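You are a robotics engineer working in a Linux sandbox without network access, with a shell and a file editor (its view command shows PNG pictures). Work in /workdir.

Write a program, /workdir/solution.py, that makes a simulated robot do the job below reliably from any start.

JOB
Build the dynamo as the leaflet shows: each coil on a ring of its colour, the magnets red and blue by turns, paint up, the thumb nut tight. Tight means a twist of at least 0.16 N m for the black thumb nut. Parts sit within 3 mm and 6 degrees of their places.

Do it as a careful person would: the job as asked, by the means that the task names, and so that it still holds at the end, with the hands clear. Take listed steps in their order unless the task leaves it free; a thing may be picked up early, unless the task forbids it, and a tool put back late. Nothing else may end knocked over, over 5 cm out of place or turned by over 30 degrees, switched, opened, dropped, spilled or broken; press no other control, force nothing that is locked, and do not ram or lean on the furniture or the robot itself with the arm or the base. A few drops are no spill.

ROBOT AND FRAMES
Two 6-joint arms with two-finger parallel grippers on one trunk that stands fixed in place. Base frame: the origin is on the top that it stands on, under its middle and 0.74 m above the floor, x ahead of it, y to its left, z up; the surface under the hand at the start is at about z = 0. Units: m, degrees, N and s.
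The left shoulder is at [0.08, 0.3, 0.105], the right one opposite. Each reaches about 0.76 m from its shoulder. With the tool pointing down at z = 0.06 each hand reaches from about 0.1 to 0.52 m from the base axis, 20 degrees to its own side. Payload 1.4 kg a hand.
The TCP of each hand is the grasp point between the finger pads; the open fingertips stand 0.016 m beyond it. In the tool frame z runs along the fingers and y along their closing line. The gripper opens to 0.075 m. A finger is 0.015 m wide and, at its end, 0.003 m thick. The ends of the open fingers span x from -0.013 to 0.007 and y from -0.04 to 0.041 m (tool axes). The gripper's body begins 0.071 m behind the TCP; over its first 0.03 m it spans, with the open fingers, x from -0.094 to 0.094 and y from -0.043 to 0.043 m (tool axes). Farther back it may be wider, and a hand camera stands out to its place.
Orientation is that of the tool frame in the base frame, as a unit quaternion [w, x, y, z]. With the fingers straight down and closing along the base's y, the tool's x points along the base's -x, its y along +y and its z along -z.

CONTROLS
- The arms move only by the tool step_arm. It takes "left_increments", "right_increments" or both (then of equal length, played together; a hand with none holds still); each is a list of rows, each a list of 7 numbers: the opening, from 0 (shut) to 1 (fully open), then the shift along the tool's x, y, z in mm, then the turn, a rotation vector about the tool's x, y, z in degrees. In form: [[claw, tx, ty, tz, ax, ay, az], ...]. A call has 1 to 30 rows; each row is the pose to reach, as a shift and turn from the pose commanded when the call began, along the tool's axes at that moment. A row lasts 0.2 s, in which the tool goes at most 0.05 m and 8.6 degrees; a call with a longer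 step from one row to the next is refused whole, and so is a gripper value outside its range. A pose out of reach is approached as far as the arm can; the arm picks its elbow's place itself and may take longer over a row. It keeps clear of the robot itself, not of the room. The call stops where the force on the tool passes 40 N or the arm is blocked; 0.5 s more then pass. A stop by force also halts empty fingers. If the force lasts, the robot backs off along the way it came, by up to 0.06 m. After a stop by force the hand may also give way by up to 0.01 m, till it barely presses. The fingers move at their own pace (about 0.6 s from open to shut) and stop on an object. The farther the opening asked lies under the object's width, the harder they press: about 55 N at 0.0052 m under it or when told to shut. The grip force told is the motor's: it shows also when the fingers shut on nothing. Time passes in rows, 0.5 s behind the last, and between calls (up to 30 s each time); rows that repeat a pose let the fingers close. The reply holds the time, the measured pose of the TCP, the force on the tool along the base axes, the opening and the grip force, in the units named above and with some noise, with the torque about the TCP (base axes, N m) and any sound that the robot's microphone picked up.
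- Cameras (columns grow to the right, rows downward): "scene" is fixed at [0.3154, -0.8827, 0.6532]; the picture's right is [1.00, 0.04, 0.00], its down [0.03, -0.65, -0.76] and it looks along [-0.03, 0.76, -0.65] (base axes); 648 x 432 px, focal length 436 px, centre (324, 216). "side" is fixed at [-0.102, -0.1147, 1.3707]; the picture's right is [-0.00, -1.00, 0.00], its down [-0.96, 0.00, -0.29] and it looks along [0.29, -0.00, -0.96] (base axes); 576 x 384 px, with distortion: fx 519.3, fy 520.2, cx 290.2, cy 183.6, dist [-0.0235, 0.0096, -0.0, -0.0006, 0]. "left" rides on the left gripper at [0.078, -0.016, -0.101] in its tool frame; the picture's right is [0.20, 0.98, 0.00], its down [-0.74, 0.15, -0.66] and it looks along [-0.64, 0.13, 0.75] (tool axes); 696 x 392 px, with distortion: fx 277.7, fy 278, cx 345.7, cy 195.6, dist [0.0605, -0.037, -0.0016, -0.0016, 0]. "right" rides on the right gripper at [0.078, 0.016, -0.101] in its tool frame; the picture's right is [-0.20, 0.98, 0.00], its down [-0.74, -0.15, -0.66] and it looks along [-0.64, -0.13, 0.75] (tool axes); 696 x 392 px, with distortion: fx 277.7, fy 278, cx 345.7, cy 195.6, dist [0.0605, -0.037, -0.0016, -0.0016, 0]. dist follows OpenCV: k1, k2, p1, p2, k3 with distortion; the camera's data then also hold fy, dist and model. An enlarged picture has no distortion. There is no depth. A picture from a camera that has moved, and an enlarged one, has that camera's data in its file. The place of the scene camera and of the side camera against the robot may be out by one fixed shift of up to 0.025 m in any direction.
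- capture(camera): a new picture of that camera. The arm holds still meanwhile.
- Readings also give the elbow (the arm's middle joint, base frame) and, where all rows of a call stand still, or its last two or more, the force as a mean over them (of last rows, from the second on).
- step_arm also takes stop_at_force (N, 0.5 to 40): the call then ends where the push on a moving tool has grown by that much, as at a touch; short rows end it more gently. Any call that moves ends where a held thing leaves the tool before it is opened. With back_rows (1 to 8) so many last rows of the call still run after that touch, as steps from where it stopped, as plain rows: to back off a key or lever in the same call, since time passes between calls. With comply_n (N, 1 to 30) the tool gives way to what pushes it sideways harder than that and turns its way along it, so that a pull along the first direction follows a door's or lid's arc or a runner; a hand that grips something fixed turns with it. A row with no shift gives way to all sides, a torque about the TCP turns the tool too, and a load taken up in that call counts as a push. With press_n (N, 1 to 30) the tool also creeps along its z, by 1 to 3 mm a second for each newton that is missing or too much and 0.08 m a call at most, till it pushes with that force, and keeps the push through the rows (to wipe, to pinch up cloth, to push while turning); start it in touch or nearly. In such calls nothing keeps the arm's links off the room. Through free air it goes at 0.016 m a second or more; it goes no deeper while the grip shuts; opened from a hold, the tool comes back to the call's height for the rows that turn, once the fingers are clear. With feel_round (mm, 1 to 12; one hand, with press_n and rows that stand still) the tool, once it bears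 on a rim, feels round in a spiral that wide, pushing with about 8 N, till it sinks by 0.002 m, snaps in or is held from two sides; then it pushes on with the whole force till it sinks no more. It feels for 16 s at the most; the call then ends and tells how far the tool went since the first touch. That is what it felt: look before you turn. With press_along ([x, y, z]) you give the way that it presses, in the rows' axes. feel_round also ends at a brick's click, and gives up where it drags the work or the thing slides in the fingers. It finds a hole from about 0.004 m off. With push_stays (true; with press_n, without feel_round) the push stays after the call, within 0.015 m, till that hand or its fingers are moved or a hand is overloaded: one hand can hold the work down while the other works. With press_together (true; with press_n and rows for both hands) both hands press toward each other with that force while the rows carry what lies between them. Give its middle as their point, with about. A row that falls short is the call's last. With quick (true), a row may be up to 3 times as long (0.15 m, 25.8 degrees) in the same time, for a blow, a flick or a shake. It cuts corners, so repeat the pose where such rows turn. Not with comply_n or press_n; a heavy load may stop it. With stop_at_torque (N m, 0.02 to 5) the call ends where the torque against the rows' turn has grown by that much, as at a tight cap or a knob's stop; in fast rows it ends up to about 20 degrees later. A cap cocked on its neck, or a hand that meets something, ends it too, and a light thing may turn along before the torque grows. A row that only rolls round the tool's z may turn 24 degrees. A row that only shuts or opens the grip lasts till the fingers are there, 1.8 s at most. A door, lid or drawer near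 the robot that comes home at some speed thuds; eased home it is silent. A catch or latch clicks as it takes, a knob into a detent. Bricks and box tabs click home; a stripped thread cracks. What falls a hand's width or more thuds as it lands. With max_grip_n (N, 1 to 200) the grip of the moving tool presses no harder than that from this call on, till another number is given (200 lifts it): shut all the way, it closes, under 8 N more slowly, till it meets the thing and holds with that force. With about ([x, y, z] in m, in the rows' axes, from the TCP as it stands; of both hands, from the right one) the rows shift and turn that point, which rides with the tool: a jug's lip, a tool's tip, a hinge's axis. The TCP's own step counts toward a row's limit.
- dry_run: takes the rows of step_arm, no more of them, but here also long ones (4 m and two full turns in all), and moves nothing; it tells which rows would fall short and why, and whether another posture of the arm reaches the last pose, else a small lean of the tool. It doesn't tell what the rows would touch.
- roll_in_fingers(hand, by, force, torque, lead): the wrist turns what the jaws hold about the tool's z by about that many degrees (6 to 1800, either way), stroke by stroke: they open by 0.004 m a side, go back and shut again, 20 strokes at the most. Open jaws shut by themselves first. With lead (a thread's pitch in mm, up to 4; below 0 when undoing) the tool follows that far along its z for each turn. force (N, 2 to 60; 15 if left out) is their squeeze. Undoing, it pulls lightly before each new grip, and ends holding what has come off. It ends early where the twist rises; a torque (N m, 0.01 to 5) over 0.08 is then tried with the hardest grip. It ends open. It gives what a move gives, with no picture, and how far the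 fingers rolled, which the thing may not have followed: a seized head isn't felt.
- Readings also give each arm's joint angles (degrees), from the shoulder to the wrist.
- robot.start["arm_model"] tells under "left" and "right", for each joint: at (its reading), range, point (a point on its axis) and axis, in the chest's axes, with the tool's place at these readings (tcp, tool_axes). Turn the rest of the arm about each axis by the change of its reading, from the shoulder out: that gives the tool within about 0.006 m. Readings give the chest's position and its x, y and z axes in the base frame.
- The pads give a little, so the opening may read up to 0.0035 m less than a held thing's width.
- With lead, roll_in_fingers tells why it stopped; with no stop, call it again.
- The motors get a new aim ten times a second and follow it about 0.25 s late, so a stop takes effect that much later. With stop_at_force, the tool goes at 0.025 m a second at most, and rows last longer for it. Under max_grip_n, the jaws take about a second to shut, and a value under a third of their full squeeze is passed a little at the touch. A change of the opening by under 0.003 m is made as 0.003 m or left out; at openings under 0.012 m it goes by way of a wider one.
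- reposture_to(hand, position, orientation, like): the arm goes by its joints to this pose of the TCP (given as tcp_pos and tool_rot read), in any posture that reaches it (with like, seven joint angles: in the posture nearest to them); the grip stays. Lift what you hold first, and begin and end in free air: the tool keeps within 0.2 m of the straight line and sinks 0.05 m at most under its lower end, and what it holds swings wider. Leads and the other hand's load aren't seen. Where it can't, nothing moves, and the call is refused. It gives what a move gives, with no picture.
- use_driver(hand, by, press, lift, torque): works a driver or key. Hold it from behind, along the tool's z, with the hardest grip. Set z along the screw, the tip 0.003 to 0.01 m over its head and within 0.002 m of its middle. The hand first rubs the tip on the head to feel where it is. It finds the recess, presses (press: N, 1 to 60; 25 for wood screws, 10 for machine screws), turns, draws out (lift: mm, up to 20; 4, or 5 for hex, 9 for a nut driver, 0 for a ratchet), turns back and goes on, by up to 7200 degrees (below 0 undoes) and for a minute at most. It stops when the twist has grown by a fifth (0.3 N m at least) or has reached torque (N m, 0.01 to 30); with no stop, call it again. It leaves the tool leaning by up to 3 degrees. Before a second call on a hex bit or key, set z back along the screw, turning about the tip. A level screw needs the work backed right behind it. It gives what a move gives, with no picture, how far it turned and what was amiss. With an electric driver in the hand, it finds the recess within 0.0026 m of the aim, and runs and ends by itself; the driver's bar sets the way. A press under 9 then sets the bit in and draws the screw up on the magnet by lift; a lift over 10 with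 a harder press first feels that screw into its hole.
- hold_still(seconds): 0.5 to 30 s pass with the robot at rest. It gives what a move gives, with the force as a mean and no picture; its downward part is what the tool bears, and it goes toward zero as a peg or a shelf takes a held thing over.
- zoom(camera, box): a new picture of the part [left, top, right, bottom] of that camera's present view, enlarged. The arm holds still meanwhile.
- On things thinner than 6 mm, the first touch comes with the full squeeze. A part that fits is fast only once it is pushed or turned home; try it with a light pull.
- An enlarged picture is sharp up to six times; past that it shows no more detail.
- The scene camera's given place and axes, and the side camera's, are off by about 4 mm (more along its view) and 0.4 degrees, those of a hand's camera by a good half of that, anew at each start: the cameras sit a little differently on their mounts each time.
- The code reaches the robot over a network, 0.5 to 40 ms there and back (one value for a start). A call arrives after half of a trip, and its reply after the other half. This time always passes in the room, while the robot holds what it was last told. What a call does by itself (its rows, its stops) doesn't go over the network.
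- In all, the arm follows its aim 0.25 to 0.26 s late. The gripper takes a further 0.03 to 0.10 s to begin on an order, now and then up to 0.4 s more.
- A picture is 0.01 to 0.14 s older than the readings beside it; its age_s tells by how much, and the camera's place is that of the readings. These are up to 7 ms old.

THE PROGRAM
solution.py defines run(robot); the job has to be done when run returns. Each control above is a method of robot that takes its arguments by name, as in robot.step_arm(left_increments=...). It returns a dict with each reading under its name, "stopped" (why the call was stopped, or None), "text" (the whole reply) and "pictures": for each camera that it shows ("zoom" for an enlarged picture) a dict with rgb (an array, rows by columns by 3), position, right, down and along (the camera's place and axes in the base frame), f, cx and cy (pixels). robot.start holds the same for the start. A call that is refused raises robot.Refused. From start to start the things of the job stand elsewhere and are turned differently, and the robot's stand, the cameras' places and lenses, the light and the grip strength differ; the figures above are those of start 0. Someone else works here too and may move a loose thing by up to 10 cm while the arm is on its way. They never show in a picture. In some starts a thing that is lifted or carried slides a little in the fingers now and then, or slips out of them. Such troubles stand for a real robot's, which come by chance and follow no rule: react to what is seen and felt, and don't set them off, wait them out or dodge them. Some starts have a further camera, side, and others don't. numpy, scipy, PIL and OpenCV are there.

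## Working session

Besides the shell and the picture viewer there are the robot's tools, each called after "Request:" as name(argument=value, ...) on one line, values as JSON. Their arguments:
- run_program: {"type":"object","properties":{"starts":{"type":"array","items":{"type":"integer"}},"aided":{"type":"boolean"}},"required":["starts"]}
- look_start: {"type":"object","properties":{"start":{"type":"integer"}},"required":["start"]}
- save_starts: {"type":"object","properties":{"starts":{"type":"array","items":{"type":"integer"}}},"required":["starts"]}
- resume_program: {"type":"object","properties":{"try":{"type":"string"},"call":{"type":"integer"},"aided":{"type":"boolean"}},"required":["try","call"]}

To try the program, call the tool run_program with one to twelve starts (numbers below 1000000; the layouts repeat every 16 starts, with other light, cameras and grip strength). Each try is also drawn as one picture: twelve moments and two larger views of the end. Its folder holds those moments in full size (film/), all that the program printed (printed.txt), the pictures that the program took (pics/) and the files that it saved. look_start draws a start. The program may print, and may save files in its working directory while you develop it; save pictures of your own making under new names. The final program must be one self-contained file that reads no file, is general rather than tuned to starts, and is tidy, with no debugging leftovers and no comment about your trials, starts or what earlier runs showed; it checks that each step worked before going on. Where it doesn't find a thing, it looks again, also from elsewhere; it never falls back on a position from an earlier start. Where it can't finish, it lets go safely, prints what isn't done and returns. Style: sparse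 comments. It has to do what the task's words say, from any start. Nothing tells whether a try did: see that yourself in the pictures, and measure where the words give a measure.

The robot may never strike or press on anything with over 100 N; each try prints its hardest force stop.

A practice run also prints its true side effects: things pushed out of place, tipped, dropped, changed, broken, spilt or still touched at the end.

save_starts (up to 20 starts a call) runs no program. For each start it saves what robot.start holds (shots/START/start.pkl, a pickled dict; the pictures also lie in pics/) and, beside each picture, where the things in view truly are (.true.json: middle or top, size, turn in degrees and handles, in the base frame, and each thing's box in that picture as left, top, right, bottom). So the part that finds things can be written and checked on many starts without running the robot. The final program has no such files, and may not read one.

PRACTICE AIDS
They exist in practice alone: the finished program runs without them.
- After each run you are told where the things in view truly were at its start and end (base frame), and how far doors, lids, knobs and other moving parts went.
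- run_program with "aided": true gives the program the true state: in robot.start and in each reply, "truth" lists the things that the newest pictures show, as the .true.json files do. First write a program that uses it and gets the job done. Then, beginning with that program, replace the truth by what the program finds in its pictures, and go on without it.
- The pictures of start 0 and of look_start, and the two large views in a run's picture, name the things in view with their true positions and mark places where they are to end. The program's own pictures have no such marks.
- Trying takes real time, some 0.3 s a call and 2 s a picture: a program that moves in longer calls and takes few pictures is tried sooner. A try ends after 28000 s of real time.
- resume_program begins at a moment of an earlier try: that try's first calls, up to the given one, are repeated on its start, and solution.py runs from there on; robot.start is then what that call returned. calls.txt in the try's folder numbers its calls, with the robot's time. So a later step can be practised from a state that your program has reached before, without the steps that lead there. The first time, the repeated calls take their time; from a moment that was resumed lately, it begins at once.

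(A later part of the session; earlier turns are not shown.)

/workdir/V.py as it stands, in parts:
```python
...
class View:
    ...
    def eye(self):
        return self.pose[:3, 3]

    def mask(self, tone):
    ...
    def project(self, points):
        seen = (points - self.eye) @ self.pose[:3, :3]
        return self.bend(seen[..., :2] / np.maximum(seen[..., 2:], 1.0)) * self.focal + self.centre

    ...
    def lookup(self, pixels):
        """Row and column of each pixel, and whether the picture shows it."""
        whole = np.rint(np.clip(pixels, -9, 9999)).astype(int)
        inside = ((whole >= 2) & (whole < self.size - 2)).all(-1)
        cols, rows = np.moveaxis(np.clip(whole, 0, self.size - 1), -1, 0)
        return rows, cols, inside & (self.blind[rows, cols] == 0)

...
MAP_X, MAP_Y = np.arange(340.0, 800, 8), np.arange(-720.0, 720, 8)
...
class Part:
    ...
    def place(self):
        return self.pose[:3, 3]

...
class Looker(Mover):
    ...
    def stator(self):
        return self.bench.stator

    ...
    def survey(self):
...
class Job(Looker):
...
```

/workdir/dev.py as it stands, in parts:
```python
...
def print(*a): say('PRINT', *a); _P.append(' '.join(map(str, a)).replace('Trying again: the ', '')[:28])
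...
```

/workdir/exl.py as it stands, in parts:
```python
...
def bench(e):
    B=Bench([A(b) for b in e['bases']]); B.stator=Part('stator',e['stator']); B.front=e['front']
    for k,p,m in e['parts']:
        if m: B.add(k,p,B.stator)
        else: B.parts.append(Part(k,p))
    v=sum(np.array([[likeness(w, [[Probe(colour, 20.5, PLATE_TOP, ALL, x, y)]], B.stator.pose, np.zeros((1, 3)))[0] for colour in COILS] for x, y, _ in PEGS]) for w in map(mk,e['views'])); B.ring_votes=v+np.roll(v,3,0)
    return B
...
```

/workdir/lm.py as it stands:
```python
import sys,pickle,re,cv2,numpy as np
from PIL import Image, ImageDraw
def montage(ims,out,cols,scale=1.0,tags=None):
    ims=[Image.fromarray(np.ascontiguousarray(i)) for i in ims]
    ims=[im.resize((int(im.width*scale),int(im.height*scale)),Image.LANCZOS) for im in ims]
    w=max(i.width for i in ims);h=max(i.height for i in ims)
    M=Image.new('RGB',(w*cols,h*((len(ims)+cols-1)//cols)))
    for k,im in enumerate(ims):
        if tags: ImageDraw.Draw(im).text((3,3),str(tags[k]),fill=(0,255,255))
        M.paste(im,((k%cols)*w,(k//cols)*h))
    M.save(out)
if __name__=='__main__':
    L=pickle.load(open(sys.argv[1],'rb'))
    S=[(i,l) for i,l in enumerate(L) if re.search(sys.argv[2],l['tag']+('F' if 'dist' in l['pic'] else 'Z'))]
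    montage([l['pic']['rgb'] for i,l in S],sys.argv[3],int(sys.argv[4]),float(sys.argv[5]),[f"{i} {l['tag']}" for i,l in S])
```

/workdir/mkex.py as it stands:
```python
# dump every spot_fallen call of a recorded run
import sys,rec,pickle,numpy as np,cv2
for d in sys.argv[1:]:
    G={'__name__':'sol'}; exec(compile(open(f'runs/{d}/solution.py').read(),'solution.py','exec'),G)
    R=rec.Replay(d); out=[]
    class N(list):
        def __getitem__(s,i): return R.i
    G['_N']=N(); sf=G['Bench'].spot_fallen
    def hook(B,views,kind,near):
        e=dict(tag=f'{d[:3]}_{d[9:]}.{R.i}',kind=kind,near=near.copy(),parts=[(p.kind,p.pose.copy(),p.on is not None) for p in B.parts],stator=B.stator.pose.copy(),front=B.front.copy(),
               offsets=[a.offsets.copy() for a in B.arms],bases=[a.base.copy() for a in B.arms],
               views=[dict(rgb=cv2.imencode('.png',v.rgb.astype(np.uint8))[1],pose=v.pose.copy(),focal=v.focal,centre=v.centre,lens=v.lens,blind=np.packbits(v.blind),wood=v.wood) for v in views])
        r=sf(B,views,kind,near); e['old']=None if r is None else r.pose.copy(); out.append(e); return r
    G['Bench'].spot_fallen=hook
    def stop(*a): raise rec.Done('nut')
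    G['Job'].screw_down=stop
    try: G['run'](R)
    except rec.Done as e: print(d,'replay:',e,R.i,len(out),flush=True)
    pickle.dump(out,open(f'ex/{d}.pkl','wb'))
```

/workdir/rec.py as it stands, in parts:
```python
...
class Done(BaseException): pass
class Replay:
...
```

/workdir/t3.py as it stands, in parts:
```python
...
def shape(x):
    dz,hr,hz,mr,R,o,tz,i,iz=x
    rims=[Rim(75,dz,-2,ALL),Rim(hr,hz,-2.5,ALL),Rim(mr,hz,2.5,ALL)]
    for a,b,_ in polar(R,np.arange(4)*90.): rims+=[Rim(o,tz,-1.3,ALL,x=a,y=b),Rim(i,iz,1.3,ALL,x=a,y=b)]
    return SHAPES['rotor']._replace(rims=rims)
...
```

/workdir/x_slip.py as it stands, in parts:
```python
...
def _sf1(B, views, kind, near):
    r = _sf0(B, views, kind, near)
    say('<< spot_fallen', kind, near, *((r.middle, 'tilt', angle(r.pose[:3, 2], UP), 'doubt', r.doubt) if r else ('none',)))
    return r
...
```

View /workdir/v/a.png

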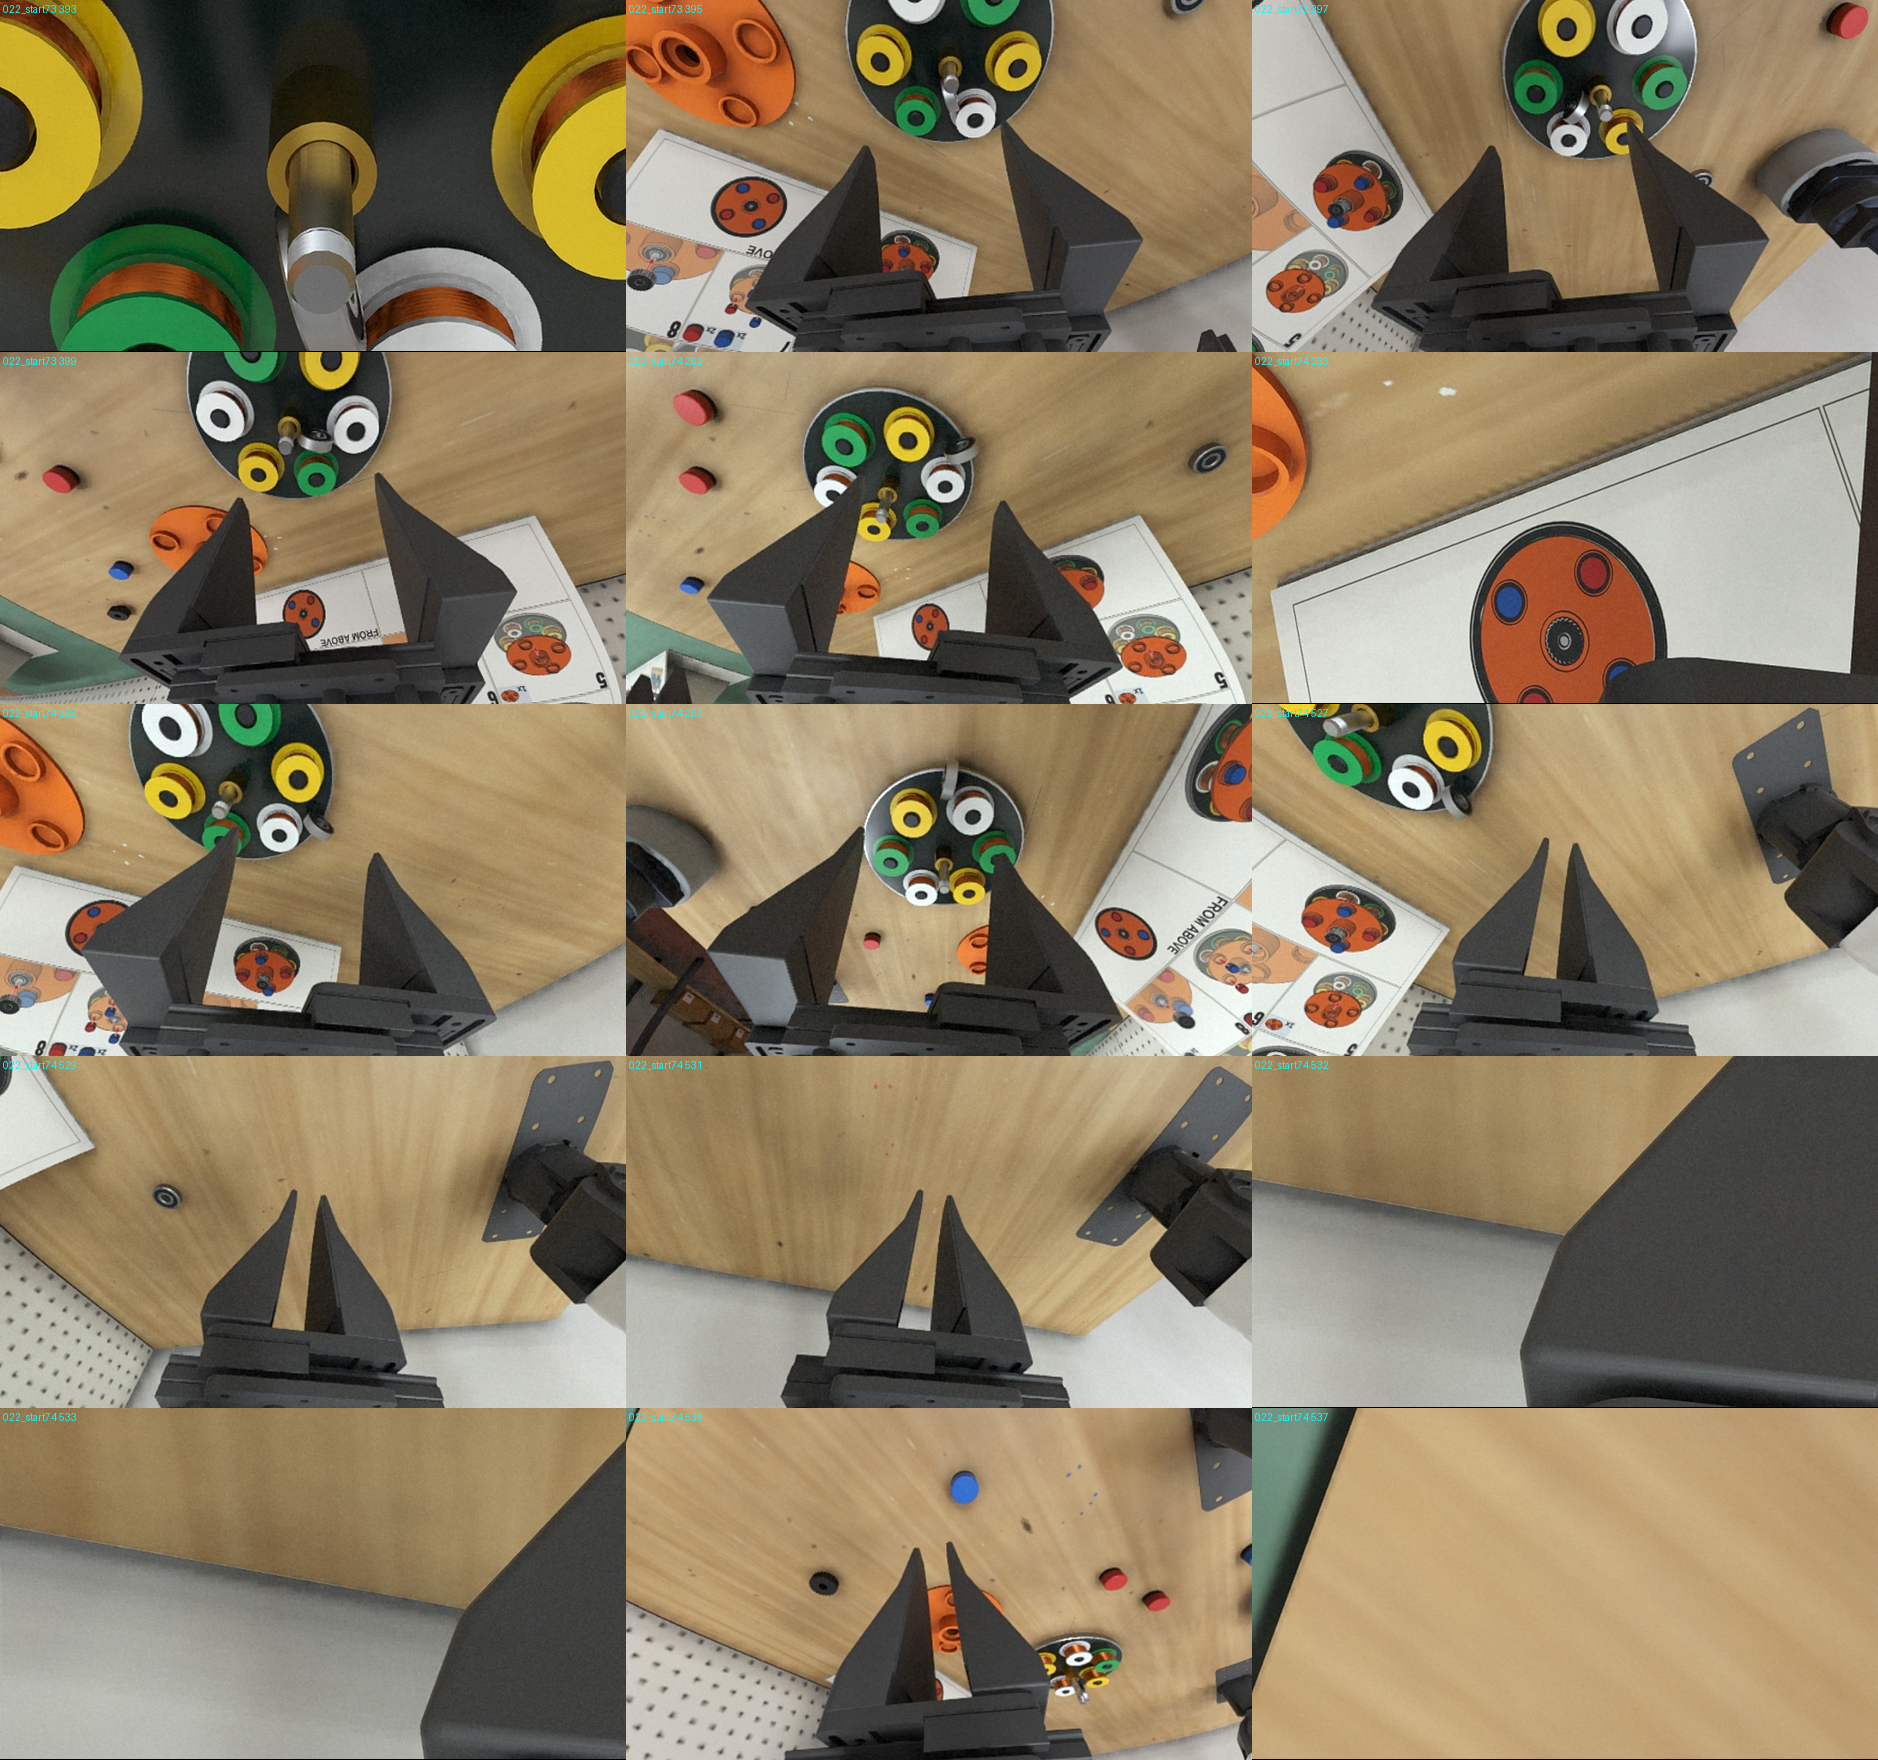

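```bash
cd /workdir && cat > t27.py <<'E'
# replay surveys; show the free-wood map and the table's left edge
import sys,rec,numpy as np,cv2,V; from V import *
from lm import montage
ims=[];tags=[]
for d in sys.argv[1:]:
    R=rec.Replay(d); J=Job(R); ml=J.bench.map_leaflet
    def hook(views):
        X=np.arange(100.,800,8); cells=np.stack([*np.meshgrid(X,MAP_Y),np.zeros((len(MAP_Y),len(X)))],-1); free,seen=np.zeros((2,*cells.shape[:2]),np.uint8)
        for view in views:
            rows,cols,shown=view.lookup(view.project(cells)); shown&=np.linalg.norm(cells-view.eye,axis=-1)<2.2*view.eye[2]
            free|=cv2.morphologyEx((shown&view.mask('wood')[rows,cols]).astype(np.uint8),cv2.MORPH_OPEN,np.ones((3,3))); seen|=shown
        n=free[:,X>=340].sum(1); sy=J.stator.place[1]
        print(d,'stator',round(sy),[round(MAP_Y[np.flatnonzero(n>k)[-1]]-sy) for k in(0,5,10,20)],flush=True)
        ims.append(np.dstack([free*150+seen*100,seen*100+free*80,seen*100]).transpose(1,0,2)[::-1,::-1].repeat(2,0).repeat(2,1).astype(np.uint8)); tags.append(d); raise rec.Done()
    J.bench.map_leaflet=hook
    try: J.survey()
    except rec.Done as e:
        if e.args: print(d,e)
montage(ims,'v/a.png',4,1,tags)
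E
OMP_NUM_THREADS=1 python3 t27.py 022_start{64..75}
```

```text
022_start64 stator -112 [480, 472, 464, 448]
022_start65 stator -212 [580, 572, 556, 540]
022_start66 stator 39 [561, 561, 553, 545]
022_start67 stator -103 [487, 479, 471, 455]
022_start68 stator 85 [627, 627, 627, 619]
022_start69 stator 89 [623, 623, 623, 623]
022_start70 stator -10 [610, 610, 602, 602]
022_start71 stator -51 [627, 627, 627, 627]
022_start72 stator -13 [621, 605, 605, 597]
022_start73 stator -111 [455, 455, 447, 431]
022_start74 stator -11 [611, 603, 595, 587]
022_start75 stator -110 [454, 446, 446, 438]
```

View /workdir/v/a.png

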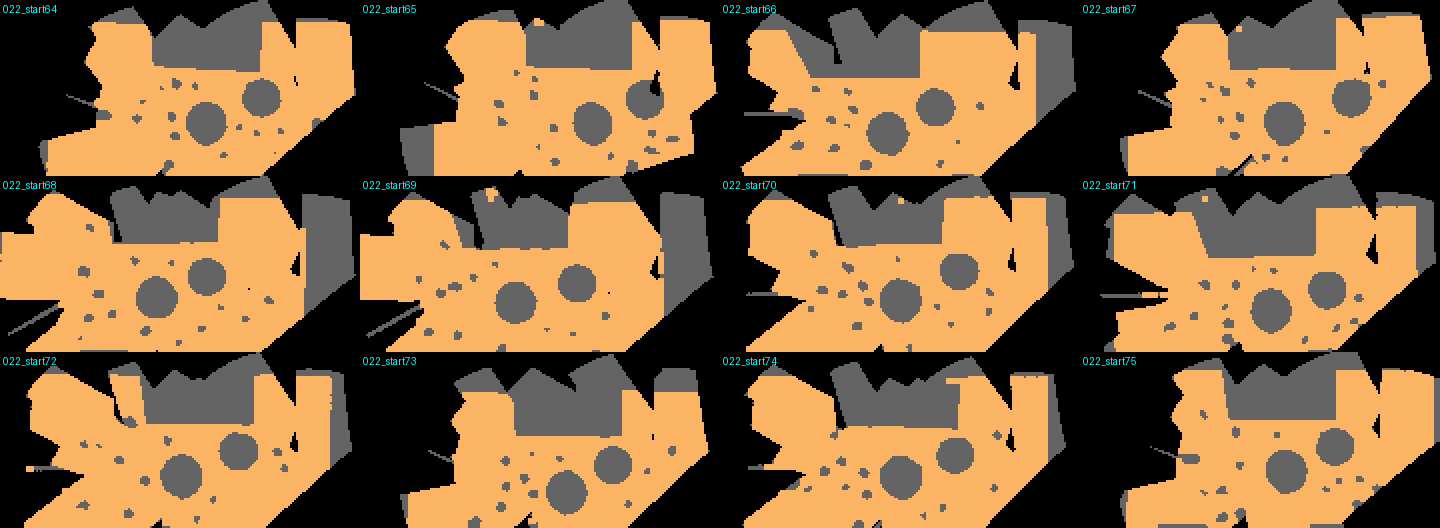

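```bash
cd /workdir && (OMP_NUM_THREADS=1 nohup python3 mkex.py 022_start73 022_start64 022_start66 022_start67 022_start71 022_start68 > ex/a.log 2>&1 &) ; (OMP_NUM_THREADS=1 nohup python3 mkex.py 022_start74 022_start70 022_start65 022_start75 022_start69 022_start72 > ex/b.log 2>&1 &); for s in 65 66 67 68 69 70 71 75; do echo "=== $s"; grep -E 'SLIP|spot_fallen|PRINT|!!' runs/022_start$s/log.txt | grep -v 'PRINT Trying again: the [a-z ]* slipped' | sed 's/  */ /g; s/\[ /[/g; s/<< spot_fallen//' | cut -c1-130 ; done; grep -h -E 'hardest|leant|struck' runs/022_*/log.txt | sed 's/.* t [0-9.]* //' | sort | uniq -c | sort -rn | head
```

```text
=== 65
[70] SLIP green [340.14 -204.32 93.48] lean 16.75
[84]  green [340.73 -205.19 94.07] [299.27 -170.19 19.42] tilt 0.0 doubt 0.44
[90]  green [299.27 -170.19 19.42] [299.79 -170.66 21.6 ] tilt 20.04 doubt 0.43
[220] SLIP white [265.06 -216.33 95.1 ] lean 24.1
[238]  white [264.33 -216.02 94.38] [325.42 -202.14 30.93] tilt 90.0 doubt 1.03
[247]  white [325.42 -202.14 30.93] [324.75 -203.2 27.15] tilt 90.0 doubt 0.54
[317] !! pick Trouble there is no way to take the bearing
[317] PRINT Trying again: there is no way to take the bearing.
[546] PRINT Not finished, as OK to nut. Not mounted: nut (1).
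=== 66
[233] !! close_look Trouble the bearing is not where it was fit([427.1 329.01 3.84] tilt [0.01 -0.06] yaw -0.0 q 0.02/0.02 n 183)
[233] PRINT Trying again: the bearing is not where it was.
[247] SLIP bearing [362.59 152.86 51.49] lean 13.14
[381] SLIP red [185.48 -25.67 66.94] lean 3.46
[399]  red [185.47 -25.57 67.45] [182.96 -36.23 12.72] tilt 90.0 doubt 0.28
[537] PRINT Not finished, as OK to nut. Not mounted: nut (1).
=== 67
[43] !! close_look Trouble the green coil is not where it was fit([341.44 63.59 2.04] tilt [-0.02 -0.37] yaw -0.0 q 0.18/0.11 n 10
[43] PRINT Trying again: the green coil is not where it was.
[120] SLIP green [257.31 -35.45 74.38] lean 10.71
[215] SLIP sleeve [337.26 -7. 72.1 ] lean 13.77
[235]  sleeve [337.85 -7.05 72.29] [316.86 1.09 8.1 ] tilt 90.0 doubt 0.56
[254]  sleeve [269.94 30.45 8.56] [279.59 42.4 7.6 ] tilt 90.0 doubt 0.39
[359] SLIP bearing [274.67 -5.44 70.24] lean 17.14
[473] SLIP red [237.31 -108.29 68.75] lean 19.47
[487]  red [237.58 -107.03 69.17] [169.37 -96.18 6.22] tilt 180.0 doubt 0.58
[496]  red [169.37 -96.18 6.22] [169.59 -96.71 10.03] tilt 180.0 doubt 0.37
[522]  red [211.21 -1.52 15.73] [218.89 15.67 12.61] tilt 90.0 doubt 0.31
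[593] PRINT Not finished, as OK to nut. Not mounted: nut (1).
=== 68
[57] SLIP white [409.52 154.25 73.6 ] lean 10.89
[95] SLIP yellow [294.79 155.26 72.69] lean 12.92
[109]  yellow [294.59 155.79 73.77] [297.99 154.96 19.1 ] tilt 0.0 doubt 0.53
[267] SLIP rotor [349.23 3.83 92.87] lean 13.22
[284]  rotor [349.34 3.8 94.26] [363.94 -8.17 39.55] tilt 17.91 doubt 0.6
[372] SLIP red [240.85 25.35 69. ] lean 7.55
[405] !! sight the rotor is not where it was fit([315.61 84.25 36.13] tilt [0.32 0.91] yaw -3.1 q 0.56/0.56 n 276)
[405] PRINT Trying again: the rotor is not where it was.
[469] PRINT Not finished, as OK to nut. Not mounted: nut (1).
=== 69
[76] SLIP white [368.14 210.18 53.68] lean 0.69
[133] SLIP green [291.7 246.66 54.84] lean 11.51
[215] SLIP yellow [285.47 153.6 71.68] lean 21.48
[295] SLIP rotor [298.83 75.84 98.13] lean 5.78
[309]  rotor [296.98 77.45 99.42] [353.72 87.51 43.43] tilt 40.01 doubt 1.48
[315]  rotor [353.72 87.51 43.43] none
[340]  rotor [211.42 45.24 3.8 ] [314.25 80.35 66.03] tilt 23.91 doubt 1.34
[346]  rotor [314.25 80.35 66.03] none
[423]  rotor [295.45 88.97 0. ] [305.27 77.65 78.9 ] tilt 28.06 doubt 1.24
[822] PRINT Not finished, as OK to nut. Not mounted: nut (1).
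=== 70
[69] SLIP white [318.75 45.91 72.44] lean 20.09
[94] !! pick Trouble the fingers missed the white coil
[94] PRINT Trying again: the fingers missed the white coil.
[127] SLIP yellow [308.23 84.49 75.31] lean 7.79
[143]  yellow [308.61 84.55 76.54] [330.01 222.68 24.26] tilt 90.0 doubt 1.08
[149]  yellow [330.01 222.68 24.26] [330.83 230.21 24.17] tilt 84.39 doubt 1.16
[186]  yellow [326.41 260.27 18. ] [329.9 226.82 24.52] tilt 90.0 doubt 1.51
[192]  yellow [329.9 226.82 24.52] [333. 231.6 24.79] tilt 109.17 doubt 1.4
[232]  yellow [347.84 301.32 18. ] none
[254]  yellow [300.43 -7.19 0. ] none
[401] SLIP rotor [362.85 -129.59 75.11] lean 7.63
[415]  rotor [362.68 -130.01 76.13] [366.67 -133.89 31.5 ] tilt 10.36 doubt 0.47
[524] SLIP blue [288.9 -81.96 67.57] lean 6.64
[573] PRINT Not finished, as OK to nut. Not mounted: nut (1).
=== 71
[228] SLIP bearing [266.77 13.24 71.86] lean 9.33
[280] SLIP red [252.55 -101.92 67.66] lean 15.85
[294]  red [253.41 -101.84 68.68] [245.26 -84.47 45.57] tilt 0.0 doubt 0.58
[439] SLIP blue [241.73 -254.58 48.83] lean 6.41
[468] PRINT Not finished, as OK to nut. Not mounted: nut (1).
=== 75
[92] SLIP white [349.93 -27.79 74.29] lean 17.85
[133] SLIP yellow [362.77 -2.4 70.69] lean 3.64
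[195] SLIP green [291.86 -47.37 77.17] lean 11.07
[322] SLIP rotor [379.53 -216.81 72.47] lean 4.99
[337]  rotor [379.71 -216.61 73.67] [385.8 -224.25 32.78] tilt 13.23 doubt 0.49
[375] !! set_down Trouble the bearing slipped out of the fingers
[512] PRINT Not finished, as OK to nut. Not mounted: nut (1).
     34  hardest press of base, trunk or arm so far: 36 N | stops so far: 1
      2  the left forearm leant on something, up to 36 N | hardest press of base, trunk or arm so far: 36 N
      1 stopped in row 2 (left hand): the arm was blocked (forearm on something outside); the commanded pose is now the measured one the left forearm leant on something, up to 34 N | hardest press of base, trunk or arm so far: 36 N | stops so far: 1
      1  the left forearm leant on something, up to 7 N | hardest press of base, trunk or arm so far: 36 N | stops so far: 1
      1  the left forearm leant on something, up to 34 N | hardest press of base, trunk or arm so far: 36 N
```

```bash
cd /workdir; ls; wc -l p*.py
```

```text
V.py
V0.py
bak
build.py
cal1.py
cal10.pkl
cal14.pkl
cal2.py
cal3.py
cal4.py
cal5.py
cal6.pkl
caps.py
col.py
col2.py
dbg.py
dev.py
dr.py
events.py
ex
exl.py
exp_head.py
fake.py
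fing.py
fits.py
ins.py
lay.py
lg.sh
lm.py
m1.pkl
m1.py
m2.py
m3.py
m4.py
m5.py
m6.py
meas0.py
mkex.py
mkset.py
mont.py
p1_geo.py
p2_vis.py
p3_arm.py
p4_bench.py
p5_move.py
p6_look.py
p7_job.py
pics
rec.py
replay.py
runs
sets
sets.py
shots
solution.py
start0
t1.py
t10.py
t11.py
t12.py
t13.py
t14.py
t15.py
t16.py
t17.py
t17.sh
t18.py
t19.py
t2.py
t20.py
t21.py
t22.py
t23.py
t23.sh
t24.py
t25.py
t26.py
t27.py
t3.py
t4.py
t5.py
t6.py
t7.py
t8.py
t9.py
t_survey.py
t_tip.py
tr.py
truth.py
v
vz.py
x_drop.py
x_dry.py
x_fine.py
x_late.py
x_near.py
x_nut.py
x_short.py
x_slip.py
x_survey.py
x_torque.py
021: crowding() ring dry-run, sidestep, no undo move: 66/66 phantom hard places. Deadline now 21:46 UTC
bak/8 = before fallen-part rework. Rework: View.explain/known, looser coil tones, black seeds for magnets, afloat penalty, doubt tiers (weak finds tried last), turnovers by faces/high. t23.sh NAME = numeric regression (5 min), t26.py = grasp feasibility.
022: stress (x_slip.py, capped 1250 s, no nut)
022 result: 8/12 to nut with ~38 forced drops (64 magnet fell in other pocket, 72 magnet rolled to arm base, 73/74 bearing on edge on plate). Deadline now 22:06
   83 p1_geo.py
  520 p2_vis.py
  281 p3_arm.py
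  348 p4_bench.py
  179 p5_move.py
  217 p6_look.py
  396 p7_job.py
 2024 total
```

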